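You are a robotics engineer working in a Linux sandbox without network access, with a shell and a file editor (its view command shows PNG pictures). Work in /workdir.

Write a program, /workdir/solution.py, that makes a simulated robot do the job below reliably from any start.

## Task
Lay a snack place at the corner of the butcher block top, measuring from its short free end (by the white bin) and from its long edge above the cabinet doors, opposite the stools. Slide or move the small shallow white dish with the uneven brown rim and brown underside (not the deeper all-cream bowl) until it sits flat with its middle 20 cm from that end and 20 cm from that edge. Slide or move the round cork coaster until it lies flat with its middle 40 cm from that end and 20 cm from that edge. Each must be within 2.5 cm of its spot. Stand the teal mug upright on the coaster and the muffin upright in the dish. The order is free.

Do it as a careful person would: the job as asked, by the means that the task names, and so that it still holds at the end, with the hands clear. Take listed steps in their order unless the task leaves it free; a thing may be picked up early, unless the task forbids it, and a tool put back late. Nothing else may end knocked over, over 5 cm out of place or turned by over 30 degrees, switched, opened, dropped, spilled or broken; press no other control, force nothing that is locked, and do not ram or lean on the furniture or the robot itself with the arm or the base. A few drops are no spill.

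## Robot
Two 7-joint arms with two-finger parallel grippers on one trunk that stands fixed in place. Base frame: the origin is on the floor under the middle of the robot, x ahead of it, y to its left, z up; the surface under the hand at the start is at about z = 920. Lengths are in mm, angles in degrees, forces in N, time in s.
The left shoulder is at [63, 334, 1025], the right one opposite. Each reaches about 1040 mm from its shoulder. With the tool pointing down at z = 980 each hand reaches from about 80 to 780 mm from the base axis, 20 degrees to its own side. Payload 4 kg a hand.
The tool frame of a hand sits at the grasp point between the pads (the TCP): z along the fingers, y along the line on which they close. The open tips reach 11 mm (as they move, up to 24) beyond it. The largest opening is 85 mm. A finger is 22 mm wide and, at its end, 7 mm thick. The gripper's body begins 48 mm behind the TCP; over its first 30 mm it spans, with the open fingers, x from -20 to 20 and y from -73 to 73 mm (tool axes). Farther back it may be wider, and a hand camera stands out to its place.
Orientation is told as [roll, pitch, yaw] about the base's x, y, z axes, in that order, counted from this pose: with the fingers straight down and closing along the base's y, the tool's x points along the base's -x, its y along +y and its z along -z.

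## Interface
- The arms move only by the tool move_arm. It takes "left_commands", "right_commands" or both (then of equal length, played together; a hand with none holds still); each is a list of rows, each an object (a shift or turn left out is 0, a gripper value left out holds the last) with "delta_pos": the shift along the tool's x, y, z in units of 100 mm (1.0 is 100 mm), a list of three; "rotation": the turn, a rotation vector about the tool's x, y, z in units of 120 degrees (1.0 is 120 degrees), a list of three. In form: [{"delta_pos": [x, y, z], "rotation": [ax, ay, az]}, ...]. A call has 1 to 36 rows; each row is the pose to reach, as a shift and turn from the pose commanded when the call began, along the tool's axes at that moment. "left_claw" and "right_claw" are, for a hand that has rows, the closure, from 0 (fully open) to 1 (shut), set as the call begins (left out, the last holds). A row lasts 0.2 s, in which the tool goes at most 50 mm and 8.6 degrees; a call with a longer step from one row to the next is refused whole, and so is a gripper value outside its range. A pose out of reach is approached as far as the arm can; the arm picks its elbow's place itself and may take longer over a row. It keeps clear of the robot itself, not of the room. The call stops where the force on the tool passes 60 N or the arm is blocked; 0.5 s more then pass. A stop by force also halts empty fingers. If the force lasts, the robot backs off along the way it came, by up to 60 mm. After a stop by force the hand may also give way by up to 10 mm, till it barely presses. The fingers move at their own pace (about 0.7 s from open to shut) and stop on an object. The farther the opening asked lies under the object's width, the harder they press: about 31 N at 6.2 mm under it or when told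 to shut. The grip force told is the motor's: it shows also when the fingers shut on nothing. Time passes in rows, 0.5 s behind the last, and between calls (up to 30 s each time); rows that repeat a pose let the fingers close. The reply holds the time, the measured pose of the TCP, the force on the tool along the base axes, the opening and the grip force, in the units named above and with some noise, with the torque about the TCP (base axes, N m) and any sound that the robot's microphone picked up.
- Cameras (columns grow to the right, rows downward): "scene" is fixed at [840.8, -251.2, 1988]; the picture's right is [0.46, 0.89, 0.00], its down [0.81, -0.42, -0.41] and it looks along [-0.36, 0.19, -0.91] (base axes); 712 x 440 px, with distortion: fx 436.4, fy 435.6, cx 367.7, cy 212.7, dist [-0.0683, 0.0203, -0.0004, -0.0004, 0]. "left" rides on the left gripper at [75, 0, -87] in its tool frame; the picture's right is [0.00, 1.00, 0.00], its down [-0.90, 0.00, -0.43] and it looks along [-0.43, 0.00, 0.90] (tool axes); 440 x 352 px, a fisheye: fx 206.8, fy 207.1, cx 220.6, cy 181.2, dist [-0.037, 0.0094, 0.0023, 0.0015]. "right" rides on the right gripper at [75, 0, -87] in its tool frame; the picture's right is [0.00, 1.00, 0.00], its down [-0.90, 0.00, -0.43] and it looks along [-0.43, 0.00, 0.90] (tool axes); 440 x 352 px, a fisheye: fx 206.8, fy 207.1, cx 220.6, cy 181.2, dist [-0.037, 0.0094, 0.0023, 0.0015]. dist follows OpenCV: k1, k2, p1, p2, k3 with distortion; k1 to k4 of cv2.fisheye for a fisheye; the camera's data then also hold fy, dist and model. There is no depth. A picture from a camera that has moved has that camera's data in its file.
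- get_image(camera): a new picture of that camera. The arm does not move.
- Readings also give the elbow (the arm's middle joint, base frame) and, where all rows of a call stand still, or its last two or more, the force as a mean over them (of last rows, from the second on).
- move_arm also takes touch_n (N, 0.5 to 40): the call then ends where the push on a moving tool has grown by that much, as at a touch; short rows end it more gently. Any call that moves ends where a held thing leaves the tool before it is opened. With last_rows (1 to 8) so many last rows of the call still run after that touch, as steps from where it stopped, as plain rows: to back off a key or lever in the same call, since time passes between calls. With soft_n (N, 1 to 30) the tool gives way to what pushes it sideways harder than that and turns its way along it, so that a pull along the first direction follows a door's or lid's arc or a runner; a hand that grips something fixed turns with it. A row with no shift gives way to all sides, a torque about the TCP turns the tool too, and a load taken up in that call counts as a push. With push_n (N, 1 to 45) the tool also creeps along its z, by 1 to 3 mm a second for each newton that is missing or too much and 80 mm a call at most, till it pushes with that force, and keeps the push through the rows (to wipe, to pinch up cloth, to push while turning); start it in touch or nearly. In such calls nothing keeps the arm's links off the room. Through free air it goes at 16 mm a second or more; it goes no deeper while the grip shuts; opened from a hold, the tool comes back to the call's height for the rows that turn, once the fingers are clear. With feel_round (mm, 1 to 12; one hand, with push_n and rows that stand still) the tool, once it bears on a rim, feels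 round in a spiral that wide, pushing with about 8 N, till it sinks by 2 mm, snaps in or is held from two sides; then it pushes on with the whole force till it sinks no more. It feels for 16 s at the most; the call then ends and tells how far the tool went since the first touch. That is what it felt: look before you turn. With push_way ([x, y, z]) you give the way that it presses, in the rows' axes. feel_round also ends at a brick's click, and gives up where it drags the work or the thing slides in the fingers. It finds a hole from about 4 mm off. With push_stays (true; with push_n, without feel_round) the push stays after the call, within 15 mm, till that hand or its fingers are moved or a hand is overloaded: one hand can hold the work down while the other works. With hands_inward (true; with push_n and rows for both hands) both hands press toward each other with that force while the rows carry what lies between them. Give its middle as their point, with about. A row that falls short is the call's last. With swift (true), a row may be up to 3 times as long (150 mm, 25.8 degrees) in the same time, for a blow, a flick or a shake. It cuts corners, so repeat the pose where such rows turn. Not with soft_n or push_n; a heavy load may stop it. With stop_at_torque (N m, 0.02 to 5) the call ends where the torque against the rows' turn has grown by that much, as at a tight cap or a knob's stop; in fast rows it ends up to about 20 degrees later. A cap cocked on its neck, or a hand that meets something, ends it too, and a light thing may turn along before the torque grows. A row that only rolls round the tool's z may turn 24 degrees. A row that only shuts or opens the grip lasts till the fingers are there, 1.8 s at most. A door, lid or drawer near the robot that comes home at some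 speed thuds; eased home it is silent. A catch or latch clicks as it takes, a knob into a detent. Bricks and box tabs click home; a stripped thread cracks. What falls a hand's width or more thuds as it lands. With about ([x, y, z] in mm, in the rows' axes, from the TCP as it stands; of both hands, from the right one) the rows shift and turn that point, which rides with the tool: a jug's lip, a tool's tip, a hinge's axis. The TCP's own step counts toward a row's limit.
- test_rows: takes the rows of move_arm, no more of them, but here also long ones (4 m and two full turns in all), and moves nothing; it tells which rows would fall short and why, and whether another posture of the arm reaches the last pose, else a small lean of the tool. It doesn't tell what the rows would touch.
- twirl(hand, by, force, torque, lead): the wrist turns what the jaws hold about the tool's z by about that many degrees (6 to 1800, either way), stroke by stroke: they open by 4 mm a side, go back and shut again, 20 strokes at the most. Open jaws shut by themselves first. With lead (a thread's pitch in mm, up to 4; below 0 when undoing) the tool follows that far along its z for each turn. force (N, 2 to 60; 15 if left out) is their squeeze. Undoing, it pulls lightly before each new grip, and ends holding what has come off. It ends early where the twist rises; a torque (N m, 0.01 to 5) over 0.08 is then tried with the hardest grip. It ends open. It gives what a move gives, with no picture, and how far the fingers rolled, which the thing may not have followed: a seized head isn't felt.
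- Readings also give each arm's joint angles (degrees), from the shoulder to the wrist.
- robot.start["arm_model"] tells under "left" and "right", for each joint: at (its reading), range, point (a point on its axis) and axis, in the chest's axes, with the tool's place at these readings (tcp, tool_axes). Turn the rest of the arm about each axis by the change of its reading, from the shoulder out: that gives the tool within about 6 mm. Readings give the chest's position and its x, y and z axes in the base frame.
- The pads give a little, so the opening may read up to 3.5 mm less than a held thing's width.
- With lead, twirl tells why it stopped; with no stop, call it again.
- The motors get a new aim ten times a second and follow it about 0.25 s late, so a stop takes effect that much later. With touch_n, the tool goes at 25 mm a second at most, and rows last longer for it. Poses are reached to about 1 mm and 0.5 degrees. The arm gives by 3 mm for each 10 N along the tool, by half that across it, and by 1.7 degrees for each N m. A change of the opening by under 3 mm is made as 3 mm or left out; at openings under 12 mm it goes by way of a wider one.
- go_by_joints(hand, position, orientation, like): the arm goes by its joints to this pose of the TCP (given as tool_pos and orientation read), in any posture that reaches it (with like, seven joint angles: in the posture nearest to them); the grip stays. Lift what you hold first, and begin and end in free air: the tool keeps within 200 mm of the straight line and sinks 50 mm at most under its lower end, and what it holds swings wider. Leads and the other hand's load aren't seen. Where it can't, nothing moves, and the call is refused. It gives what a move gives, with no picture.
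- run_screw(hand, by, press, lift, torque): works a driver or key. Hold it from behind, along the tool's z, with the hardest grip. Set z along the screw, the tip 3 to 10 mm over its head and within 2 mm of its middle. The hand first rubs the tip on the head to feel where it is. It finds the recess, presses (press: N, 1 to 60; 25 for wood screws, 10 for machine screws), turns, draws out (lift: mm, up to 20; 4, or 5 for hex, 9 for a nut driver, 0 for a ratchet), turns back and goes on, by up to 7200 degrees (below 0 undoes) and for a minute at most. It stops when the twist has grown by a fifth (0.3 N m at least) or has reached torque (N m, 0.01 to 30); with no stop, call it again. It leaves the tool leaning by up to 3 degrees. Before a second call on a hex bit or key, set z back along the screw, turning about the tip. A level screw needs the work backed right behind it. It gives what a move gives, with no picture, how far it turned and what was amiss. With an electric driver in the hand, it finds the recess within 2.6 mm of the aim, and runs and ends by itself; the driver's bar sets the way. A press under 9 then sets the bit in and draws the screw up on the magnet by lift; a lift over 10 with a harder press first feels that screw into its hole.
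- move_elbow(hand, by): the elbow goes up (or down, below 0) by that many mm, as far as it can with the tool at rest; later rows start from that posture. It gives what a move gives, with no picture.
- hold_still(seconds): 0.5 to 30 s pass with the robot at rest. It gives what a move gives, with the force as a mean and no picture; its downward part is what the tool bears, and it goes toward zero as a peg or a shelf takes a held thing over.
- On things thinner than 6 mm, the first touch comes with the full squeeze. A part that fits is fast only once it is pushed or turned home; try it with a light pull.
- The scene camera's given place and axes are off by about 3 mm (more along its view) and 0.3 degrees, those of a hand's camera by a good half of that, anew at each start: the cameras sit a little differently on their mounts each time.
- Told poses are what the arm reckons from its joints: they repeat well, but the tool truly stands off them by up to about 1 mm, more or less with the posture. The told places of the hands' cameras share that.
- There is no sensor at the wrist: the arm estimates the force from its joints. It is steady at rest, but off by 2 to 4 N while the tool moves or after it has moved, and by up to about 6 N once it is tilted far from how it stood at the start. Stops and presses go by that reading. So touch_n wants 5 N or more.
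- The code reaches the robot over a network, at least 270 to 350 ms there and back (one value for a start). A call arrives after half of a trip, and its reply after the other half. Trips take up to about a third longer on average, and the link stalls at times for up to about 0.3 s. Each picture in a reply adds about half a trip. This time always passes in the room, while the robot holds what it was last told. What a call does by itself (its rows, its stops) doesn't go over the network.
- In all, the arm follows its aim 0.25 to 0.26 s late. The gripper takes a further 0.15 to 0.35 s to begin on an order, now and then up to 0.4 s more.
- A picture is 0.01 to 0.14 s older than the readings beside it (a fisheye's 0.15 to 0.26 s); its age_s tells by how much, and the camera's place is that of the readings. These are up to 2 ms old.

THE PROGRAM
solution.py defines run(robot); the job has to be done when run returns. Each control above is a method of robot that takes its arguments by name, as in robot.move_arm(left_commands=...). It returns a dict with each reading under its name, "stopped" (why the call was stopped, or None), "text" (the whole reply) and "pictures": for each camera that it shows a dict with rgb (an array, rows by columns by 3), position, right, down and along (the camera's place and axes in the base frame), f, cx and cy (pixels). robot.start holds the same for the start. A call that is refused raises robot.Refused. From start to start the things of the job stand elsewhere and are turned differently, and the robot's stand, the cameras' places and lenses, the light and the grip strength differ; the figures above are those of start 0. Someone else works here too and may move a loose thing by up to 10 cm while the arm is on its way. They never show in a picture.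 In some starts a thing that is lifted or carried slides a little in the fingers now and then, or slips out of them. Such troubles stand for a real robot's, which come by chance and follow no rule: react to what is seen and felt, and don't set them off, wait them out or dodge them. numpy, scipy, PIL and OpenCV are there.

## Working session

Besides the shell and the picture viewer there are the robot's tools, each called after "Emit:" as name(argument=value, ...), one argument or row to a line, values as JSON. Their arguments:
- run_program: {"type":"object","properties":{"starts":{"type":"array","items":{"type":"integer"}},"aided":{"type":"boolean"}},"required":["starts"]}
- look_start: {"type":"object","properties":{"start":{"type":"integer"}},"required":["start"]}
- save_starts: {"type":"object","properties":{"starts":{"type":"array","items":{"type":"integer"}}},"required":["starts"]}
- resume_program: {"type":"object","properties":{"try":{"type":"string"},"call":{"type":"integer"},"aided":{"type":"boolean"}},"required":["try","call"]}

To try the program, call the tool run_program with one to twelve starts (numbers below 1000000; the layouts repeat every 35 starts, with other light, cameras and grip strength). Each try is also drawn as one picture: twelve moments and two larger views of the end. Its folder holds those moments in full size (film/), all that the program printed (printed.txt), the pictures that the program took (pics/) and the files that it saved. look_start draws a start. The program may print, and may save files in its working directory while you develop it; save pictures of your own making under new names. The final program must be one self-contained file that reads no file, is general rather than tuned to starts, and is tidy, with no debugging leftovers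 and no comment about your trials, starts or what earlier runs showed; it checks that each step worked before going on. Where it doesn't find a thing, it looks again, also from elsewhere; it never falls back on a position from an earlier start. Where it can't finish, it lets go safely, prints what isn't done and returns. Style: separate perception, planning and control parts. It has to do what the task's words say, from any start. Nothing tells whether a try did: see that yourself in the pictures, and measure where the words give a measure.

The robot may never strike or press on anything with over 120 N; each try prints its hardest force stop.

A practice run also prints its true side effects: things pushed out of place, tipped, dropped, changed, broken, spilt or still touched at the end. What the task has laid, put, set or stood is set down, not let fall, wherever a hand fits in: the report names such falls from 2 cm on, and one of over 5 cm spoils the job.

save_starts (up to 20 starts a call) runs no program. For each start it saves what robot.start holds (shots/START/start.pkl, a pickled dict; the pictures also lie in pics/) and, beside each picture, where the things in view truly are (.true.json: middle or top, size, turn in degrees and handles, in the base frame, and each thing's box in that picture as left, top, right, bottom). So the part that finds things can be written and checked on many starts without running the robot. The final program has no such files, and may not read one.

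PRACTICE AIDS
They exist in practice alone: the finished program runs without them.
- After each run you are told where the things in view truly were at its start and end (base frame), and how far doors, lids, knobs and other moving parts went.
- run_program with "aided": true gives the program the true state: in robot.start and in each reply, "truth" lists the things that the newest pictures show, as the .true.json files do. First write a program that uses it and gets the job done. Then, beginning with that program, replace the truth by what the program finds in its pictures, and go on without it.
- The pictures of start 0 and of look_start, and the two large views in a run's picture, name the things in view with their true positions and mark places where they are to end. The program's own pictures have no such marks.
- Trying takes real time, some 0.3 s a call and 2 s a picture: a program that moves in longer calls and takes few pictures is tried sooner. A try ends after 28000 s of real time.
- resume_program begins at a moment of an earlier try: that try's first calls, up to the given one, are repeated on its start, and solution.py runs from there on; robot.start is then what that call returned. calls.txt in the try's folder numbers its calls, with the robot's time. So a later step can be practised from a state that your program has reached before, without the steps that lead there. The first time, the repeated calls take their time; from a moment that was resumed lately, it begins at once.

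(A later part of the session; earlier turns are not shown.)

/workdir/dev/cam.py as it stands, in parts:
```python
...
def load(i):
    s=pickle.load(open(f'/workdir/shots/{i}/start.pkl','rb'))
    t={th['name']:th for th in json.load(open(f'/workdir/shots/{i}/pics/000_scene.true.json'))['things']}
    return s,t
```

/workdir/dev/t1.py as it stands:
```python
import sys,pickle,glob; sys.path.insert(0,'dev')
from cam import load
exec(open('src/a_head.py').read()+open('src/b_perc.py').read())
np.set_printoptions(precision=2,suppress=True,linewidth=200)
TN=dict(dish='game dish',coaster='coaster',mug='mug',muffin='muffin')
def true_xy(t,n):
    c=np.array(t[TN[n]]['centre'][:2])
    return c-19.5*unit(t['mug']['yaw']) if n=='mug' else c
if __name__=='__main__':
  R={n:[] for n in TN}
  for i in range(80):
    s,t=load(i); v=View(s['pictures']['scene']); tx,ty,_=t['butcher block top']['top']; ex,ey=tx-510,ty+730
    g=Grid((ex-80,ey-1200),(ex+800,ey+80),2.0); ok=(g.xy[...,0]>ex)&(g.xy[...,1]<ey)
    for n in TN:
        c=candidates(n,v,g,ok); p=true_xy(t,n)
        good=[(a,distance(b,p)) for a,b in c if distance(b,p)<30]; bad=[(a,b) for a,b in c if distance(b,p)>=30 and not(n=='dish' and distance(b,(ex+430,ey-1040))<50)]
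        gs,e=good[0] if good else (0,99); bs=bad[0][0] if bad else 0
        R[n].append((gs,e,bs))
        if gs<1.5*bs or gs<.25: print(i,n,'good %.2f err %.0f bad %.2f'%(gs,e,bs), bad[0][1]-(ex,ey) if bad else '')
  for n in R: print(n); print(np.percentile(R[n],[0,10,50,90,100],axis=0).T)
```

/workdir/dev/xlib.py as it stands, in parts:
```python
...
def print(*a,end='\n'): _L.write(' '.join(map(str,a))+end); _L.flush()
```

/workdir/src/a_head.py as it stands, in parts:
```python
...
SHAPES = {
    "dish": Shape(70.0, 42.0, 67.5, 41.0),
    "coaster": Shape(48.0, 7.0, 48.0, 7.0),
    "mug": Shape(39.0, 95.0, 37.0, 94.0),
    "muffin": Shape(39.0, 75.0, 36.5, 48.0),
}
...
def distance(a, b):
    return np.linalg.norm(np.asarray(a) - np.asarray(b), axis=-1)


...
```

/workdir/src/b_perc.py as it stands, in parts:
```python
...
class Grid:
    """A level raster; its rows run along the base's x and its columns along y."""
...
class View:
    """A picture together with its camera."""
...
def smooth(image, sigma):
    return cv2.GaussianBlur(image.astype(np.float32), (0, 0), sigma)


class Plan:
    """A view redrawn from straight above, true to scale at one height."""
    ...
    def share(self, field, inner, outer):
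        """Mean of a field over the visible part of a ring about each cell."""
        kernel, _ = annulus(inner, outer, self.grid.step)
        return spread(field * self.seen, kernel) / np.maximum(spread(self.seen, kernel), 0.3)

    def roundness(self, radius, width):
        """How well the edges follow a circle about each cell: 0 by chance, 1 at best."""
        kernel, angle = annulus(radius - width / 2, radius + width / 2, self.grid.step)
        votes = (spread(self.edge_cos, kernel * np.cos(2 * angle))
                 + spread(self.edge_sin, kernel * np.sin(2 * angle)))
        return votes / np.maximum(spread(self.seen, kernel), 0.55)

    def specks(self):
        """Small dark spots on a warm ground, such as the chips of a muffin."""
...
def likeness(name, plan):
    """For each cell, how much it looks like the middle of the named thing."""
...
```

Emit:
run_program(
  starts=[11,14,16,18,21,23,28,32],
  aided=true,
)

```text
start 11: the program ran to its end; ended at 44 s after 23 calls; force stops 0; side effects: none; picture: runs/009_start11/film.png
truly, at the start (base frame, mm): game dish middle [815.0, 107.0, 941.0], turned 8.0 degrees; butcher block top top [780.0, -320.0, 920.0], turned 90.0 degrees; coaster middle [660.0, -300.0, 923.0], turned 90.0 degrees; mug middle [324.0, -529.0, 968.0], turned -75.0 degrees; muffin middle [798.0, -40.0, 957.0], turned 98.0 degrees; sponge middle [610.0, -390.0, 934.0]
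truly, at the end (base frame, mm): game dish middle [815.0, 107.0, 941.0], turned 8.0 degrees; butcher block top top [780.0, -320.0, 920.0], turned 90.0 degrees; coaster middle [660.0, -300.0, 923.0], turned 90.0 degrees; mug middle [324.0, -529.0, 968.0], turned -75.0 degrees; muffin middle [798.0, -40.0, 957.0], turned 98.0 degrees; placemat middle [1075.0, -55.0, 921.0], its own corners [[1245.0, -306.0, 922.0], [1250.0, 194.0, 922.0], [905.0, 197.0, 922.0], [900.0, -303.0, 922.0]], 100% lying open; sponge middle [610.0, -390.0, 934.0]

start 14: the program ran to its end; ended at 40 s after 22 calls; force stops 0; side effects: none; picture: runs/009_start14/film.png
truly, at the start (base frame, mm): game dish middle [623.0, 251.0, 941.0], turned 80.0 degrees; butcher block top top [780.0, -170.0, 920.0], turned 90.0 degrees; coaster middle [660.0, -150.0, 923.0], turned 90.0 degrees; mug middle [357.0, -327.0, 968.0], turned 102.0 degrees; muffin middle [677.0, 0.0, 957.0], turned 42.0 degrees; sponge middle [610.0, -240.0, 934.0]
truly, at the end (base frame, mm): game dish middle [623.0, 251.0, 941.0], turned 80.0 degrees; butcher block top top [780.0, -170.0, 920.0], turned 90.0 degrees; coaster middle [660.0, -150.0, 923.0], turned 90.0 degrees; mug middle [357.0, -327.0, 968.0], turned 102.0 degrees; muffin middle [677.0, 0.0, 957.0], turned 42.0 degrees; sponge middle [610.0, -240.0, 934.0]; spoon middle [721.0, -340.0, 923.0], turned 98.0 degrees; placemat middle [1075.0, 95.0, 921.0], its own corners [[1245.0, -156.0, 922.0], [1250.0, 343.0, 922.0], [905.0, 346.0, 922.0], [900.0, -153.0, 922.0]], 100% lying open

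start 16: the program ran to its end; ended at 44 s after 22 calls; force stops 0; side effects: none; picture: runs/009_start16/film.png
truly, at the start (base frame, mm): game dish middle [461.0, 193.0, 941.0], turned -158.0 degrees; butcher block top top [780.0, -220.0, 920.0], turned 90.0 degrees; coaster middle [660.0, -200.0, 923.0], turned 90.0 degrees; mug middle [486.0, -418.0, 968.0], turned 86.0 degrees; muffin middle [844.0, 63.0, 957.0], turned 106.0 degrees; sponge middle [610.0, -290.0, 934.0]
truly, at the end (base frame, mm): game dish middle [461.0, 193.0, 941.0], turned -158.0 degrees; coaster middle [660.0, -200.0, 923.0], turned 90.0 degrees; mug middle [486.0, -418.0, 968.0], turned 86.0 degrees; muffin middle [844.0, 63.0, 957.0], turned 106.0 degrees; placemat middle [1075.0, 45.0, 921.0], its own corners [[1245.0, -206.0, 922.0], [1250.0, 294.0, 922.0], [905.0, 297.0, 922.0], [900.0, -203.0, 922.0]], 100% lying open; sponge middle [610.0, -290.0, 934.0]

start 18: the program ran to its end; ended at 49 s after 22 calls; force stops 0; side effects: none; picture: runs/009_start18/film.png
truly, at the start (base frame, mm): game dish middle [727.0, -8.0, 941.0], turned 38.0 degrees; butcher block top top [780.0, -320.0, 920.0], turned 90.0 degrees; coaster middle [660.0, -300.0, 923.0], turned 90.0 degrees; mug middle [518.0, -128.0, 968.0], turned 116.0 degrees; muffin middle [812.0, -205.0, 957.0], turned 2.0 degrees; sponge middle [610.0, -390.0, 934.0]; spoon middle [721.0, -490.0, 923.0], turned 98.0 degrees
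truly, at the end (base frame, mm): game dish middle [727.0, -8.0, 941.0], turned 38.0 degrees; butcher block top top [780.0, -320.0, 920.0], turned 90.0 degrees; coaster middle [660.0, -300.0, 923.0], turned 90.0 degrees; mug middle [518.0, -128.0, 968.0], turned 116.0 degrees; muffin middle [812.0, -205.0, 957.0], turned 2.0 degrees; sponge middle [610.0, -390.0, 934.0]; spoon middle [721.0, -490.0, 923.0], turned 98.0 degrees; placemat middle [1075.0, -55.0, 921.0], its own corners [[1245.0, -306.0, 922.0], [1250.0, 193.0, 922.0], [905.0, 196.0, 922.0], [900.0, -303.0, 922.0]], 100% lying open; bowl middle [700.0, -630.0, 951.0], turned 90.0 degrees

start 21: the program ran to its end; ended at 44 s after 22 calls; force stops 0; side effects: none; picture: runs/009_start21/film.png
truly, at the start (base frame, mm): game dish middle [613.0, 168.0, 941.0], turned 180.0 degrees; butcher block top top [680.0, -270.0, 920.0], turned 90.0 degrees; coaster middle [560.0, -250.0, 923.0], turned 90.0 degrees; mug middle [224.0, -150.0, 968.0], turned 61.0 degrees; muffin middle [673.0, -197.0, 957.0], turned -170.0 degrees; sponge middle [510.0, -340.0, 934.0]; spoon middle [621.0, -440.0, 923.0], turned 98.0 degrees
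truly, at the end (base frame, mm): game dish middle [613.0, 168.0, 941.0], turned 180.0 degrees; butcher block top top [680.0, -270.0, 920.0], turned 90.0 degrees; coaster middle [560.0, -250.0, 923.0], turned 90.0 degrees; mug middle [224.0, -150.0, 968.0], turned 61.0 degrees; muffin middle [673.0, -197.0, 957.0], turned -170.0 degrees; sponge middle [510.0, -340.0, 934.0]; spoon middle [621.0, -440.0, 923.0], turned 98.0 degrees; bowl middle [600.0, -580.0, 951.0], turned 90.0 degrees; placemat middle [975.0, -5.0, 921.0], its own corners [[1145.0, -256.0, 922.0], [1150.0, 244.0, 922.0], [805.0, 247.0, 922.0], [800.0, -253.0, 922.0]], 100% lying open

start 23: the program ran to its end; ended at 41 s after 22 calls; force stops 0; side effects: none; picture: runs/009_start23/film.png
truly, at the start (base frame, mm): game dish middle [448.0, 193.0, 941.0], turned 37.0 degrees; butcher block top top [780.0, -220.0, 920.0], turned 90.0 degrees; coaster middle [660.0, -200.0, 923.0], turned 90.0 degrees; mug middle [341.0, -408.0, 968.0], turned 1.0 degrees; muffin middle [885.0, -276.0, 957.0], turned -99.0 degrees; sponge middle [610.0, -290.0, 934.0]
truly, at the end (base frame, mm): game dish middle [448.0, 193.0, 941.0], turned 37.0 degrees; butcher block top top [780.0, -220.0, 920.0], turned 90.0 degrees; coaster middle [660.0, -200.0, 923.0], turned 90.0 degrees; mug middle [341.0, -408.0, 968.0], turned 1.0 degrees; muffin middle [885.0, -276.0, 957.0], turned -99.0 degrees; spoon middle [721.0, -390.0, 923.0], turned 98.0 degrees; sponge middle [610.0, -290.0, 934.0]; bowl middle [700.0, -530.0, 951.0], turned 90.0 degrees; salt jar cap middle [830.0, -600.0, 1008.0], turned 130.0 degrees; salt jar middle [830.0, -600.0, 966.0], turned 130.0 degrees;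 pepper jar cap middle [825.0, -670.0, 1008.0], turned 150.0 degrees; pepper jar middle [825.0, -670.0, 966.0], turned 150.0 degrees; placemat middle [1075.0, 45.0, 921.0], its own corners [[1245.0, -206.0, 922.0], [1250.0, 293.0, 922.0], [905.0, 296.0, 922.0], [900.0, -203.0, 922.0]], 100% lying open

start 28: the program ran to its end; ended at 47 s after 22 calls; force stops 0; side effects: none; picture: runs/009_start28/film.png
truly, at the start (base frame, mm): game dish middle [578.0, 124.0, 941.0], turned 123.0 degrees; butcher block top top [680.0, -370.0, 920.0], turned 90.0 degrees; coaster middle [560.0, -350.0, 923.0], turned 90.0 degrees; mug middle [239.0, -374.0, 968.0], turned -79.0 degrees; muffin middle [519.0, -224.0, 957.0], turned 76.0 degrees; sponge middle [510.0, -440.0, 934.0]; spoon middle [621.0, -540.0, 923.0], turned 98.0 degrees
truly, at the end (base frame, mm): game dish middle [578.0, 124.0, 941.0], turned 123.0 degrees; butcher block top top [680.0, -370.0, 920.0], turned 90.0 degrees; coaster middle [560.0, -350.0, 923.0], turned 90.0 degrees; mug middle [239.0, -374.0, 968.0], turned -79.0 degrees; muffin middle [519.0, -224.0, 957.0], turned 76.0 degrees; sponge middle [510.0, -440.0, 934.0]; spoon middle [621.0, -540.0, 923.0], turned 98.0 degrees

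start 32: the program ran to its end; ended at 49 s after 22 calls; force stops 0; side effects: none; picture: runs/009_start32/film.png
truly, at the start (base frame, mm): game dish middle [605.0, 155.0, 941.0], turned 71.0 degrees; butcher block top top [780.0, -270.0, 920.0], turned 90.0 degrees; coaster middle [660.0, -250.0, 923.0], turned 90.0 degrees; mug middle [454.0, -100.0, 968.0], turned -42.0 degrees; muffin middle [815.0, -318.0, 957.0], turned -1.0 degrees; sponge middle [610.0, -340.0, 934.0]
truly, at the end (base frame, mm): game dish middle [605.0, 155.0, 941.0], turned 71.0 degrees; butcher block top top [780.0, -270.0, 920.0], turned 90.0 degrees; coaster middle [660.0, -250.0, 923.0], turned 90.0 degrees; mug middle [454.0, -100.0, 968.0], turned -42.0 degrees; muffin middle [879.0, -392.0, 957.0], turned 0.0 degrees; spoon middle [721.0, -440.0, 923.0], turned 98.0 degrees; sponge middle [610.0, -340.0, 934.0]; bowl middle [700.0, -580.0, 951.0], turned 90.0 degrees; salt jar cap middle [830.0, -650.0, 1008.0], turned 130.0 degrees; salt jar middle [830.0, -650.0, 966.0], turned 130.0 degrees; pepper jar cap middle [825.0, -720.0, 1008.0], turned 150.0 degrees; pepper jar middle [825.0, -720.0, 966.0], turned 150.0 degrees; placemat middle [1075.0, -5.0, 921.0], its own corners [[1245.0, -256.0, 922.0], [1250.0, 243.0, 922.0], [905.0, 246.0, 922.0], [900.0, -253.0, 922.0]], 100% lying open
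```

```bash
cd /workdir; grep -c STOP runs/009_*/log.txt; python3 - <<'E'
import pickle,glob,numpy as np,cv2
rows=[]
for d in sorted(glob.glob('runs/009_*')):
    S=pickle.load(open(d+'/snaps.pkl','rb'))
    rows.append(np.hstack([cv2.resize(s['pic']['rgb'],(220,176),interpolation=cv2.INTER_AREA) for s in S[1:]]))
    if '32' in d: print([(s['tag'],s['truth']['muffin']['centre']) for s in S])
cv2.imwrite('dev/s.png',np.vstack(rows)[...,::-1])
E
```

```text
runs/009_start11/log.txt:0
runs/009_start14/log.txt:0
runs/009_start16/log.txt:0
runs/009_start18/log.txt:0
runs/009_start21/log.txt:0
runs/009_start23/log.txt:0
runs/009_start28/log.txt:0
runs/009_start32/log.txt:0
[('park', [815.0, -318.0, 957.0]), ('corner', [815.0, -318.0, 957.0]), ('dish', [815.0, -318.0, 957.0]), ('dish', [815.0, -318.0, 957.0]), ('mug', [815.0, -318.0, 957.0]), ('bowl', [815.0, -318.0, 957.0]), ('coaster', [815.0, -318.0, 957.0]), ('muffin', [815.0, -318.0, 957.0]), ('muffin', [879.0, -392.0, 957.0])]
```

View /workdir/dev/s.png

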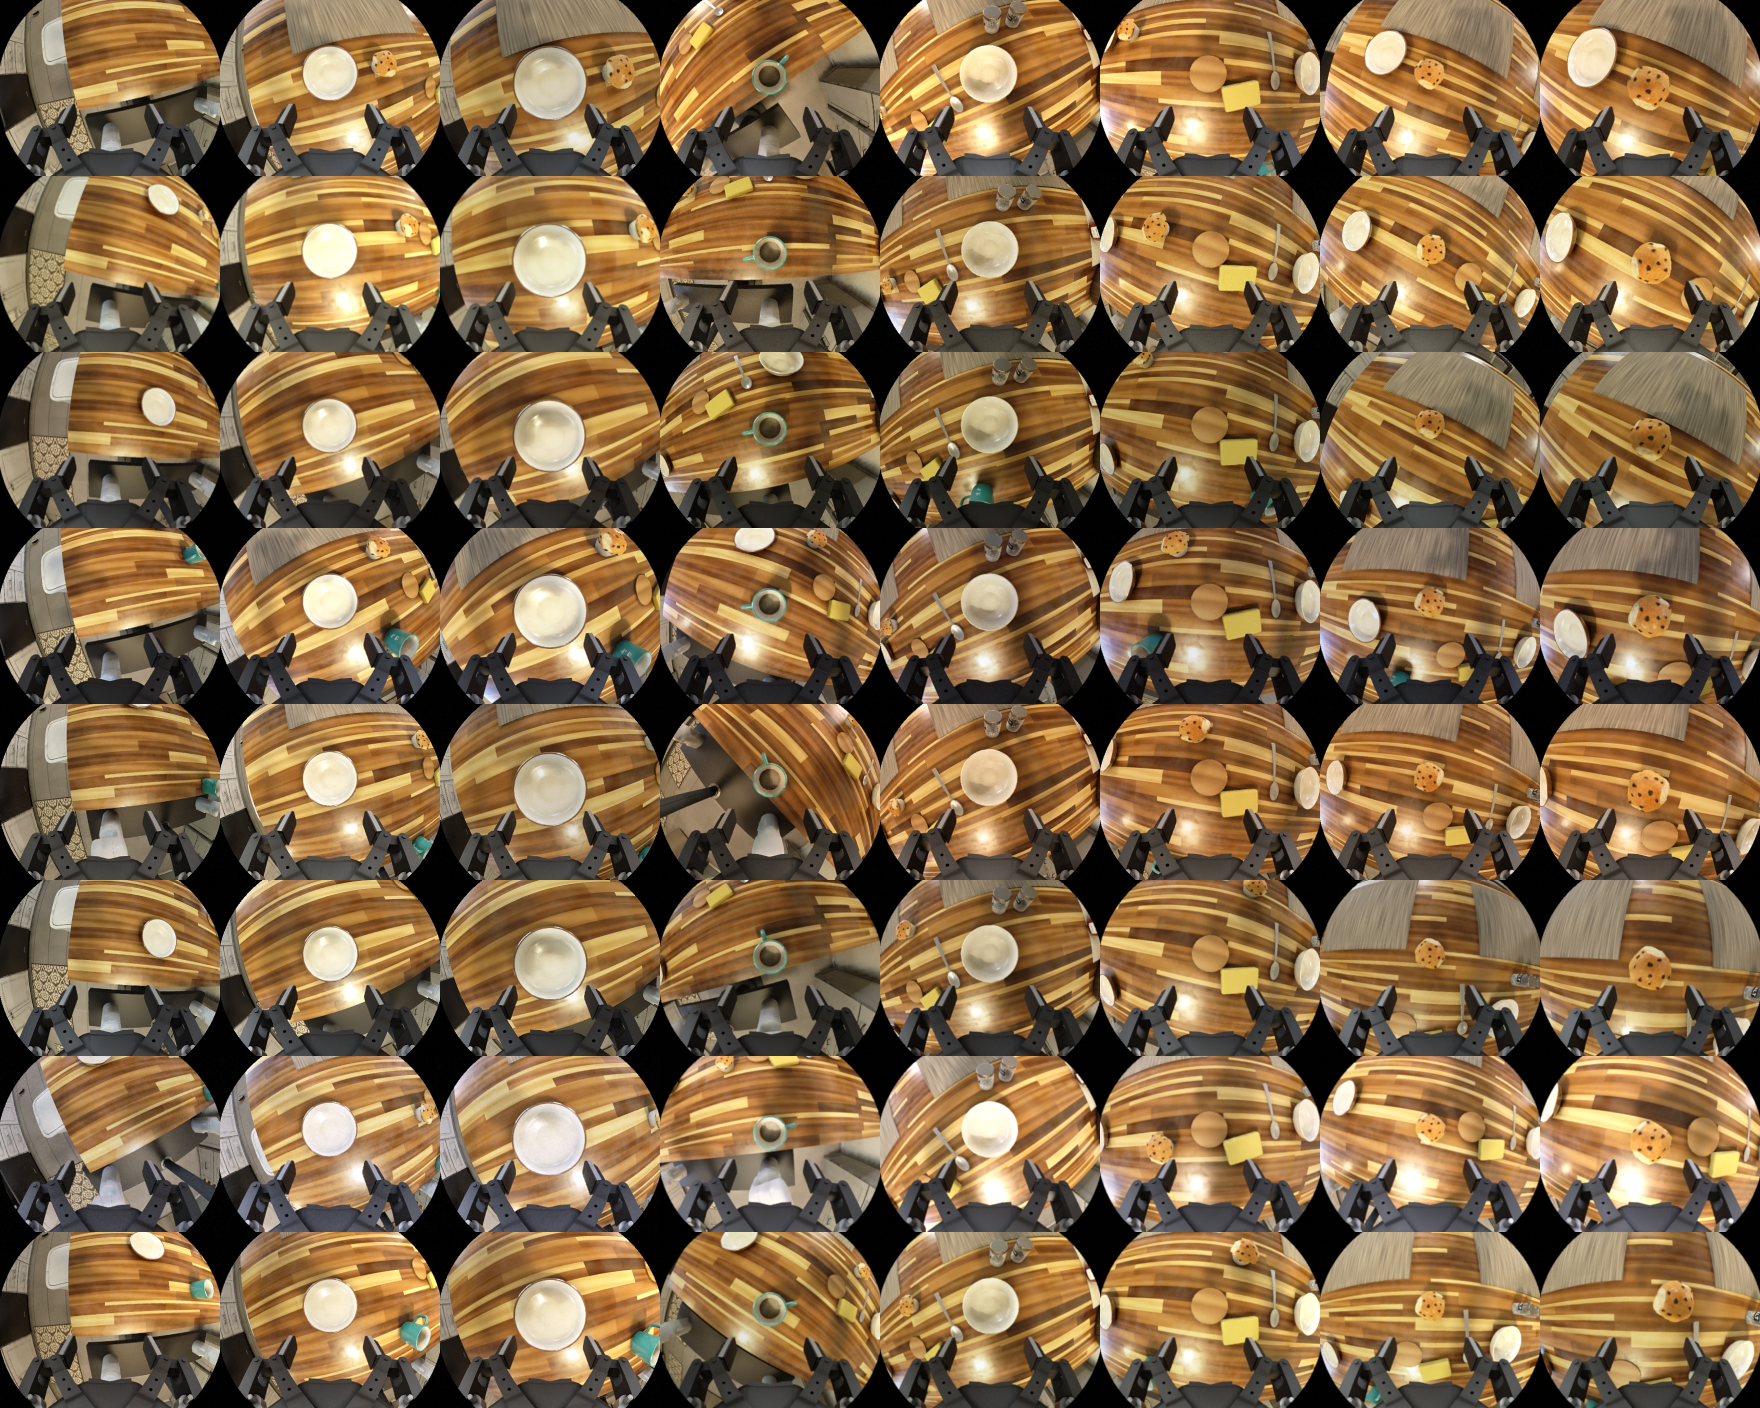

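```bash
cd /workdir; cat > dev/t2.py <<'E'
import sys; sys.path.insert(0,'dev')
from t1 import *
def dataset(scene=range(80),hand=True):
    for i in scene:
        s,t=load(i); yield f's{i}','scene',View(s['pictures']['scene']),t
    if hand:
      for d in sorted(glob.glob('runs/009_*')):
        for k,s in enumerate(pickle.load(open(d+'/snaps.pkl','rb'))):
            yield f'{d[5:]}:{k}',s['tag'] if s['cam']!='scene' else 'scene',View(s['pic']),s['truth']
def corner(t): tx,ty,_=t['butcher block top']['top']; return tx-510,ty+730
if __name__=='__main__':
  F={}
  for name,tag,v,t in dataset(range(0,80,2)):
    ex,ey=corner(t)
    g=Grid((ex-80,ey-1200),(ex+800,ey+80),2.0); ok=(g.xy[...,0]>ex)&(g.xy[...,1]<ey)
    if tag!='scene': ok&=distance(g.xy,v.position[:2])<200
    for n in ('coaster','muffin'):
        P=Plan(v,g,SHAPES[n].ring_height); C=P.colours; r=SHAPES[n].ring_radius
        sc=likeness(n,P); pk=(sc==ndimage.maximum_filter(sc,30))&(sc>.3)&ok
        def sd(f,a): return np.sqrt(np.maximum(P.share(f*f,0,a)-P.share(f,0,a)**2,0))
        red=smooth(C.red,1.2); blue=smooth(C.blue,1.2); L=smooth(C.light,1); hp=np.abs(L-smooth(C.light,4))
        f=np.stack([sc,P.roundness(r,max(2,1.3*P.grain)+(5 if n=='muffin' else 0)),P.share(P.specks(),0,32),P.share(C.red,0,r-10),P.share(C.blue,0,r-10),P.share(C.light,0,r-10),sd(red,r-8),sd(blue,r-8),P.share(hp,0,r-12),P.share(C.grey,0,r-6)],-1)
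        for xy,ff in zip(g.xy[pk],f[pk]):
            F.setdefault((n,tag=='scene',bool(distance(xy,true_xy(t,n))<25)),[]).append(ff)
  np.set_printoptions(precision=3)
  print('score round specks red blue light sdred sdblue hp grey')
  for k in sorted(F): print(k,len(F[k])); print(np.percentile(F[k],[0,5,50,95,100],axis=0))
E
time python3 dev/t2.py
```

```text
score round specks red blue light sdred sdblue hp grey
('coaster', False, False) 142
[[ 0.3    0.3   -0.    -0.185 -0.185 -0.605  0.025  0.035  0.027 -0.   ]
 [ 0.304  0.304 -0.    -0.106 -0.14  -0.403  0.033  0.054  0.039 -0.   ]
 [ 0.336  0.339  0.    -0.003 -0.018  0.024  0.077  0.084  0.072  0.   ]
 [ 0.46   0.46   0.005  0.084  0.098  0.279  0.113  0.154  0.117  0.142]
 [ 0.555  0.555  0.011  0.106  0.181  0.538  0.199  0.222  0.169  0.186]]
('coaster', False, True) 19
[[ 0.53   0.53  -0.    -0.167 -0.025  0.02   0.019  0.029  0.027  0.   ]
 [ 0.578  0.578 -0.    -0.149 -0.019  0.072  0.022  0.032  0.029  0.   ]
 [ 0.809  0.809  0.    -0.067  0.037  0.276  0.03   0.038  0.034  0.   ]
 [ 0.914  0.914  0.001 -0.042  0.194  0.423  0.073  0.158  0.111  0.141]
 [ 0.925  0.925  0.009 -0.042  0.212  0.484  0.08   0.177  0.113  0.148]]
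('coaster', True, False) 1003
[[ 0.3    0.3   -0.    -0.202 -0.267 -0.735  0.015  0.017  0.02  -0.   ]
 [ 0.304  0.304  0.    -0.12  -0.156 -0.303  0.027  0.045  0.036 -0.   ]
 [ 0.344  0.345  0.001  0.002 -0.016  0.03   0.061  0.075  0.069  0.   ]
 [ 0.491  0.491  0.009  0.089  0.124  0.345  0.117  0.136  0.131  0.072]
 [ 0.597  0.597  0.014  0.138  0.202  0.604  0.254  0.319  0.19   0.241]]
('coaster', True, True) 48
[[ 0.749  0.749 -0.    -0.107 -0.02  -0.176  0.02   0.026  0.031 -0.   ]
 [ 0.774  0.774 -0.    -0.095 -0.01  -0.02   0.021  0.029  0.032 -0.   ]
 [ 0.848  0.848  0.    -0.066  0.04   0.272  0.025  0.043  0.035  0.   ]
 [ 0.877  0.877  0.    -0.046  0.101  0.366  0.035  0.057  0.041  0.   ]
 [ 0.898  0.898  0.001 -0.039  0.112  0.396  0.036  0.06   0.044  0.   ]]
('muffin', False, False) 73
[[ 0.302  0.072  0.029 -0.263 -0.267 -0.69   0.03   0.044  0.059 -0.   ]
 [ 0.31   0.106  0.038 -0.239 -0.182 -0.632  0.059  0.061  0.091 -0.   ]
 [ 0.417  0.255  0.054 -0.043  0.021 -0.049  0.119  0.177  0.135  0.108]
 [ 0.615  0.387  0.075  0.109  0.326  0.496  0.247  0.323  0.211  0.74 ]
 [ 0.893  0.643  0.095  0.187  0.435  0.553  0.429  0.365  0.273  0.831]]
('muffin', False, True) 22
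[[ 0.644  0.394  0.059 -0.017 -0.193 -0.085  0.032  0.086  0.068  0.   ]
 [ 0.679  0.43   0.06  -0.015 -0.191  0.045  0.051  0.093  0.073  0.   ]
 [ 0.769  0.519  0.079  0.017 -0.146  0.213  0.071  0.141  0.089  0.037]
 [ 0.843  0.593  0.091  0.052 -0.079  0.264  0.102  0.214  0.106  0.093]
 [ 0.847  0.597  0.094  0.062 -0.074  0.322  0.114  0.237  0.107  0.117]]
('muffin', True, False) 298
[[ 0.3    0.069  0.026 -0.442 -0.27  -0.794  0.02   0.037  0.007 -0.   ]
 [ 0.306  0.111  0.034 -0.214 -0.164 -0.543  0.044  0.06   0.057 -0.   ]
 [ 0.379  0.244  0.049  0.002 -0.036 -0.136  0.098  0.128  0.131  0.019]
 [ 0.61   0.43   0.062  0.129  0.259  0.344  0.217  0.294  0.228  0.58 ]
 [ 0.73   0.552  0.083  0.203  0.392  0.57   0.419  0.394  0.318  0.882]]
('muffin', True, True) 48
[[ 0.673  0.423  0.066 -0.072 -0.217  0.111  0.061  0.143  0.076 -0.   ]
 [ 0.722  0.472  0.073 -0.059 -0.204  0.203  0.063  0.148  0.079  0.   ]
 [ 0.801  0.551  0.08  -0.008 -0.13   0.321  0.086  0.181  0.095  0.051]
 [ 0.886  0.636  0.088  0.03  -0.101  0.382  0.114  0.223  0.116  0.134]
 [ 0.947  0.697  0.093  0.041 -0.092  0.395  0.129  0.251  0.131  0.157]]
real	1m35.010s
user	1m30.509s
sys	0m1.224s
```

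```bash
cd /workdir && ls -la . src dev && cat src/a_head.py src/b_perc.py
```

```text
.:
total 36
drwxr-xr-x  8 agent agent 4096 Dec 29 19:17 .
drwxr-xr-x 22 root  root  4096 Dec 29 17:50 ..
drwxr-xr-x  2 agent agent 4096 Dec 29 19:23 dev
drwxr-xr-x  2 agent agent 4096 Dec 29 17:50 pics
drwxr-xr-x 30 agent agent 4096 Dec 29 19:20 runs
drwxr-xr-x 82 agent agent 4096 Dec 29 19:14 shots
-rw-r--r--  1 agent agent 4069 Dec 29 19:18 solution.py
drwxr-xr-x  2 agent agent 4096 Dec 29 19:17 src
drwxr-xr-x  3 agent agent 4096 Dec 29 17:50 start0

dev:
total 28308
drwxr-xr-x 2 agent agent    4096 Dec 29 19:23 .
drwxr-xr-x 8 agent agent    4096 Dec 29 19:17 ..
-rw-r--r-- 1 agent agent    1356 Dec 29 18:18 cam.py
-rw-r--r-- 1 agent agent    1272 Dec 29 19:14 col.py
-rw-r--r-- 1 agent agent    1664 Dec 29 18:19 e1.py
-rw-r--r-- 1 agent agent    3647 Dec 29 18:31 e2.py
-rw-r--r-- 1 agent agent    1848 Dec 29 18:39 e3.py
-rw-r--r-- 1 agent agent    1435 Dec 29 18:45 e4.py
-rw-r--r-- 1 agent agent    1120 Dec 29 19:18 e5.py
-rw-r--r-- 1 agent agent 3154344 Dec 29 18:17 m0.png
-rw-r--r-- 1 agent agent 3206698 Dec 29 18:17 m1.png
-rw-r--r-- 1 agent agent    1306 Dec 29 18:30 m1.py
-rw-r--r-- 1 agent agent 3011884 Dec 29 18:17 m2.png
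-rw-r--r-- 1 agent agent 3115253 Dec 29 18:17 m3.png
-rw-r--r-- 1 agent agent 3117915 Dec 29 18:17 m4.png
-rw-r--r-- 1 agent agent 3089241 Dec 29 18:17 m5.png
-rw-r--r-- 1 agent agent 2060952 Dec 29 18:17 m6.png
-rw-r--r-- 1 agent agent 1864023 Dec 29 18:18 o0.png
-rw-r--r-- 1 agent agent 1758875 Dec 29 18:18 o1.png
-rw-r--r-- 1 agent agent     797 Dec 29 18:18 o1.py
-rw-r--r-- 1 agent agent     603 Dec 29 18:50 rec.py
-rw-r--r-- 1 agent agent 4510205 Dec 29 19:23 s.png
-rw-r--r-- 1 agent agent     428 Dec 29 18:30 sheet.py
-rw-r--r-- 1 agent agent     768 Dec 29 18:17 summ.py
-rw-r--r-- 1 agent agent    1170 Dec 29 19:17 t1.py
-rw-r--r-- 1 agent agent    1698 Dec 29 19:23 t2.py
-rw-r--r-- 1 agent agent    2949 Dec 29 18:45 xlib.py

src:
total 24
drwxr-xr-x 2 agent agent 4096 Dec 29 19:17 .
drwxr-xr-x 8 agent agent 4096 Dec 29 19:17 ..
-rw-r--r-- 1 agent agent 1783 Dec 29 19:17 a_head.py
-rw-r--r-- 1 agent agent 8212 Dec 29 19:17 b_perc.py
"""Lay a snack place at the corner of a butcher block top.

The dish and the coaster are slid to their spots, the muffin is stood in the dish and
the mug on the coaster.  The file has four parts: perception (pictures to places),
planning (grips and routes), control (arm moves) and the job that ties them together.
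Lengths are in mm, angles in degrees, forces in N, places in the robot's base frame.
"""
import heapq
import itertools
from dataclasses import dataclass

import cv2
import numpy as np
from scipy import ndimage
from scipy.spatial.transform import Rotation

TOP_Z = 920.0
SPOTS = {"dish": (200.0, 200.0), "coaster": (400.0, 200.0)}  # from the end, from the edge


@dataclass(frozen=True)
class Shape:
    """A round thing: outer radius, height, and the circle by which it is seen."""
    radius: float
    height: float
    ring_radius: float
    ring_height: float


SHAPES = {
    "dish": Shape(70.0, 42.0, 67.5, 41.0),
    "coaster": Shape(48.0, 7.0, 48.0, 7.0),
    "mug": Shape(39.0, 95.0, 37.0, 94.0),
    "muffin": Shape(39.0, 75.0, 36.5, 48.0),
}
DISH_FLOOR = 7.0
HANDLE_REACH = 78.0


def unit(angle):
    """Level unit vector(s) at an angle from the base's x."""
    angle = np.radians(angle)
    return np.stack([np.cos(angle), np.sin(angle)], -1)


def bearing(vector):
    vector = np.asarray(vector)
    return np.degrees(np.arctan2(vector[..., 1], vector[..., 0]))


def wrapped(angle):
    return (angle + 180.0) % 360.0 - 180.0


def distance(a, b):
    return np.linalg.norm(np.asarray(a) - np.asarray(b), axis=-1)


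def at_height(xy, height):
    """Points that lie `height` above the top."""
    xy = np.asarray(xy, float)
    z = np.broadcast_to(TOP_Z + np.asarray(height, float), xy.shape[:-1])
    return np.concatenate([xy, z[..., None]], -1)


# ======================================================================================
# Perception
# ======================================================================================

class Grid:
    """A level raster; its rows run along the base's x and its columns along y."""

    def __init__(self, low, high, step):
        self.low, self.step = np.asarray(low, float), step
        axes = [np.arange(a, b + step / 2, step) for a, b in zip(low, high)]
        self.xy = np.stack(np.meshgrid(*axes, indexing="ij"), -1)
        self.shape = self.xy.shape[:2]

    @classmethod
    def around(cls, centre, reach, step):
        return cls(np.asarray(centre) - reach, np.asarray(centre) + reach, step)

    def cell(self, xy):
        index = np.rint((np.asarray(xy) - self.low) / self.step).astype(int)
        index = np.clip(index, 0, np.array(self.shape) - 1)
        return index[..., 0], index[..., 1]


def chroma(rgb):
    """Log ratios red/green and blue/green, and log brightness."""
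    logs = np.log(rgb + 4.0)
    return np.stack([logs[..., 0] - logs[..., 1], logs[..., 2] - logs[..., 1], logs[..., 1]], -1)


class Colours:
    """What a view shows at a 2-D array of points, classed relative to the wood's colour."""

    def __init__(self, rgb, seen, wood):
        self.rgb = rgb
        self.red, self.blue, self.light = np.moveaxis(chroma(rgb) - wood, -1, 0)
        self.teal = seen & (self.red < -0.45) & (self.blue - self.red > 0.95) & (rgb[..., 1] > 35)
        self.teal &= rgb[..., 1] > 1.06 * rgb[..., 0]
        self.grey = seen & (self.blue > 0.27) & ~self.teal
        self.white = self.grey & (self.light > 0.0)
        self.yellow = seen & (self.red + self.blue < -0.22) & (self.red < -0.11) & ~self.teal
        self.wood = seen & (self.blue < 0.24) & (self.red > -0.33) & ~self.yellow
        self.seen = seen


class View:
    """A picture together with its camera."""

    def __init__(self, picture):
        self.rgb = np.asarray(picture["rgb"], np.float32)
        self.position = np.asarray(picture["position"], float)
        self.axes = np.array([picture[k] for k in ("right", "down", "along")], float)
        self.focal = np.array([picture["f"], picture.get("fy", picture["f"])], float)
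        self.centre = np.array([picture["cx"], picture["cy"]], float)
        self.dist = np.asarray(picture.get("dist", np.zeros(5)), float)
        self.fisheye = picture.get("model") == "fisheye"
        tones = chroma(self.rgb[::2, ::2]).reshape(-1, 3)
        warm = (tones[:, 0] > 0.12) & (tones[:, 1] < -0.33)
        self.wood = np.median(tones[warm] if warm.any() else tones, axis=0)

    def project(self, points):
        """Pixels of points, and whether each lies in the usable field."""
        x, y, z = np.moveaxis((points - self.position) @ self.axes.T, -1, 0)
        off_axis = np.arctan2(np.hypot(x, y), z)
        if self.fisheye:
            bent = off_axis * np.polyval([*self.dist[3::-1], 1.0], off_axis ** 2)
            plane = np.stack([x, y], -1) * (bent / np.maximum(np.hypot(x, y), 1e-9))[..., None]
        else:
            k1, k2, p1, p2, k3 = self.dist
            x, y = x / np.maximum(z, 1.0), y / np.maximum(z, 1.0)
            r2 = x * x + y * y
            gain = np.polyval([k3, k2, k1, 1.0], r2)
            plane = np.stack([x * gain + 2 * p1 * x * y + p2 * (r2 + 2 * x * x),
                              y * gain + 2 * p2 * x * y + p1 * (r2 + 2 * y * y)], -1)
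        pixels = self.centre + self.focal * plane
        size = np.array(self.rgb.shape[1::-1])
        inside = ((pixels > 1) & (pixels < size - 2)).all(-1) & (off_axis < np.radians(60))
        if self.fisheye:
            inside &= distance(pixels, self.centre) < 0.48 * size[0]
        return pixels.astype(np.float32), inside

    def colours(self, xy, height):
        pixels, seen = self.project(at_height(xy, height))
        rgb = cv2.remap(self.rgb, pixels, None, cv2.INTER_CUBIC, borderMode=cv2.BORDER_REPLICATE)
        return Colours(np.clip(rgb, 0, 255), seen, self.wood)

    def grain(self, xy, height):
        """The size of a pixel at a place, in mm."""
        return float(distance(at_height(xy, height), self.position)) / self.focal[0]


def annulus(inner, outer, step):
    """A soft-edged ring kernel that sums to one, and the angle of each of its cells."""
    half = int(np.ceil(outer / step)) + 1
    x, y = np.mgrid[-half:half + 1, -half:half + 1] * step
    r = np.hypot(x, y)
    kernel = np.clip((outer - r) / step + 0.5, 0, 1) * np.clip((r - inner) / step + 0.5, 0, 1)
    return (kernel / kernel.sum()).astype(np.float32), np.arctan2(y, x).astype(np.float32)


def spread(field, kernel):
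    return cv2.filter2D(field.astype(np.float32), -1, kernel, borderType=cv2.BORDER_CONSTANT)


def smooth(image, sigma):
    return cv2.GaussianBlur(image.astype(np.float32), (0, 0), sigma)


class Plan:
    """A view redrawn from straight above, true to scale at one height."""

    def __init__(self, view, grid, height, hidden=None):
        self.grid, self.colours = grid, view.colours(grid.xy, height)
        self.grain = view.grain(grid.xy.mean((0, 1)), height)
        seen = self.colours.seen if hidden is None else self.colours.seen & ~hidden
        self.seen = ndimage.binary_erosion(seen, iterations=2)
        image = smooth(np.sqrt(self.colours.rgb), max(0.7, 0.4 * self.grain / grid.step))
        gx, gy = np.gradient(image, axis=(0, 1))
        floor = (0.12 * grid.step / self.grain) ** 2
        weight = self.seen / ((gx * gx + gy * gy).sum(-1) + floor)
        self.edge_cos = (gx * gx - gy * gy).sum(-1) * weight
        self.edge_sin = (2 * gx * gy).sum(-1) * weight

    def share(self, field, inner, outer):
        """Mean of a field over the visible part of a ring about each cell."""
        kernel, _ = annulus(inner, outer, self.grid.step)
        return spread(field * self.seen, kernel) / np.maximum(spread(self.seen, kernel), 0.3)

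    def roundness(self, radius, width):
        """How well the edges follow a circle about each cell: 0 by chance, 1 at best."""
        kernel, angle = annulus(radius - width / 2, radius + width / 2, self.grid.step)
        votes = (spread(self.edge_cos, kernel * np.cos(2 * angle))
                 + spread(self.edge_sin, kernel * np.sin(2 * angle)))
        return votes / np.maximum(spread(self.seen, kernel), 0.55)

    def specks(self):
        """Small dark spots on a warm ground, such as the chips of a muffin."""
        sigma = 2.6 / self.grid.step
        light = smooth(self.colours.light, sigma)
        gx, gy = np.gradient(light)
        (gxx, gxy), gyy = np.gradient(gx), np.gradient(gy, axis=1)
        weakest = ((gxx + gyy) / 2 - np.hypot((gxx - gyy) / 2, gxy)) * sigma ** 2
        warm = smooth(self.colours.blue, 3 * sigma) < 0.12
        return np.clip((weakest - 0.012) / 0.02, 0, 1) * warm


def ramp(value, low, high):
    return np.clip((value - low) / (high - low), 0, 1)


def likeness(name, plan):
    """For each cell, how much it looks like the middle of the named thing."""
    tones, radius = plan.colours, SHAPES[name].ring_radius
    width = max(2.0, 1.3 * plan.grain)
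    if name == "dish":
        return plan.roundness(radius, width + 3) * ramp(plan.share(tones.white, 50, 62), 0.3, 0.7)
    if name == "mug":
        rim = ramp(plan.share(tones.teal, radius - 2, radius + 2), 0.03, 0.3)
        hollow = ramp(plan.share(tones.teal, 0, radius - 8), 0.4, 0.1)
        return plan.roundness(radius, width + 3) * rim * hollow
    specks = plan.share(plan.specks(), 0, 32)
    if name == "muffin":
        return ramp(specks, 0.0, 0.06) * (0.25 + plan.roundness(radius, width + 5))
    plain = ramp(plan.share(tones.wood, 0, radius - 5), 0.5, 0.8) * ramp(specks, 0.03, 0.01)
    return plan.roundness(radius, width) * plain


def candidates(name, view, grid, allowed, floor=0.0, hidden=None):
    """Places where the named thing may be, as (score, xy), the best first."""
    score = likeness(name, Plan(view, grid, floor + SHAPES[name].ring_height, hidden))
    peaks = (score == ndimage.maximum_filter(score, int(60 / grid.step))) & (score > 0.05) & allowed
    return sorted(zip(score[peaks], grid.xy[peaks]), key=lambda found: -found[0])
```

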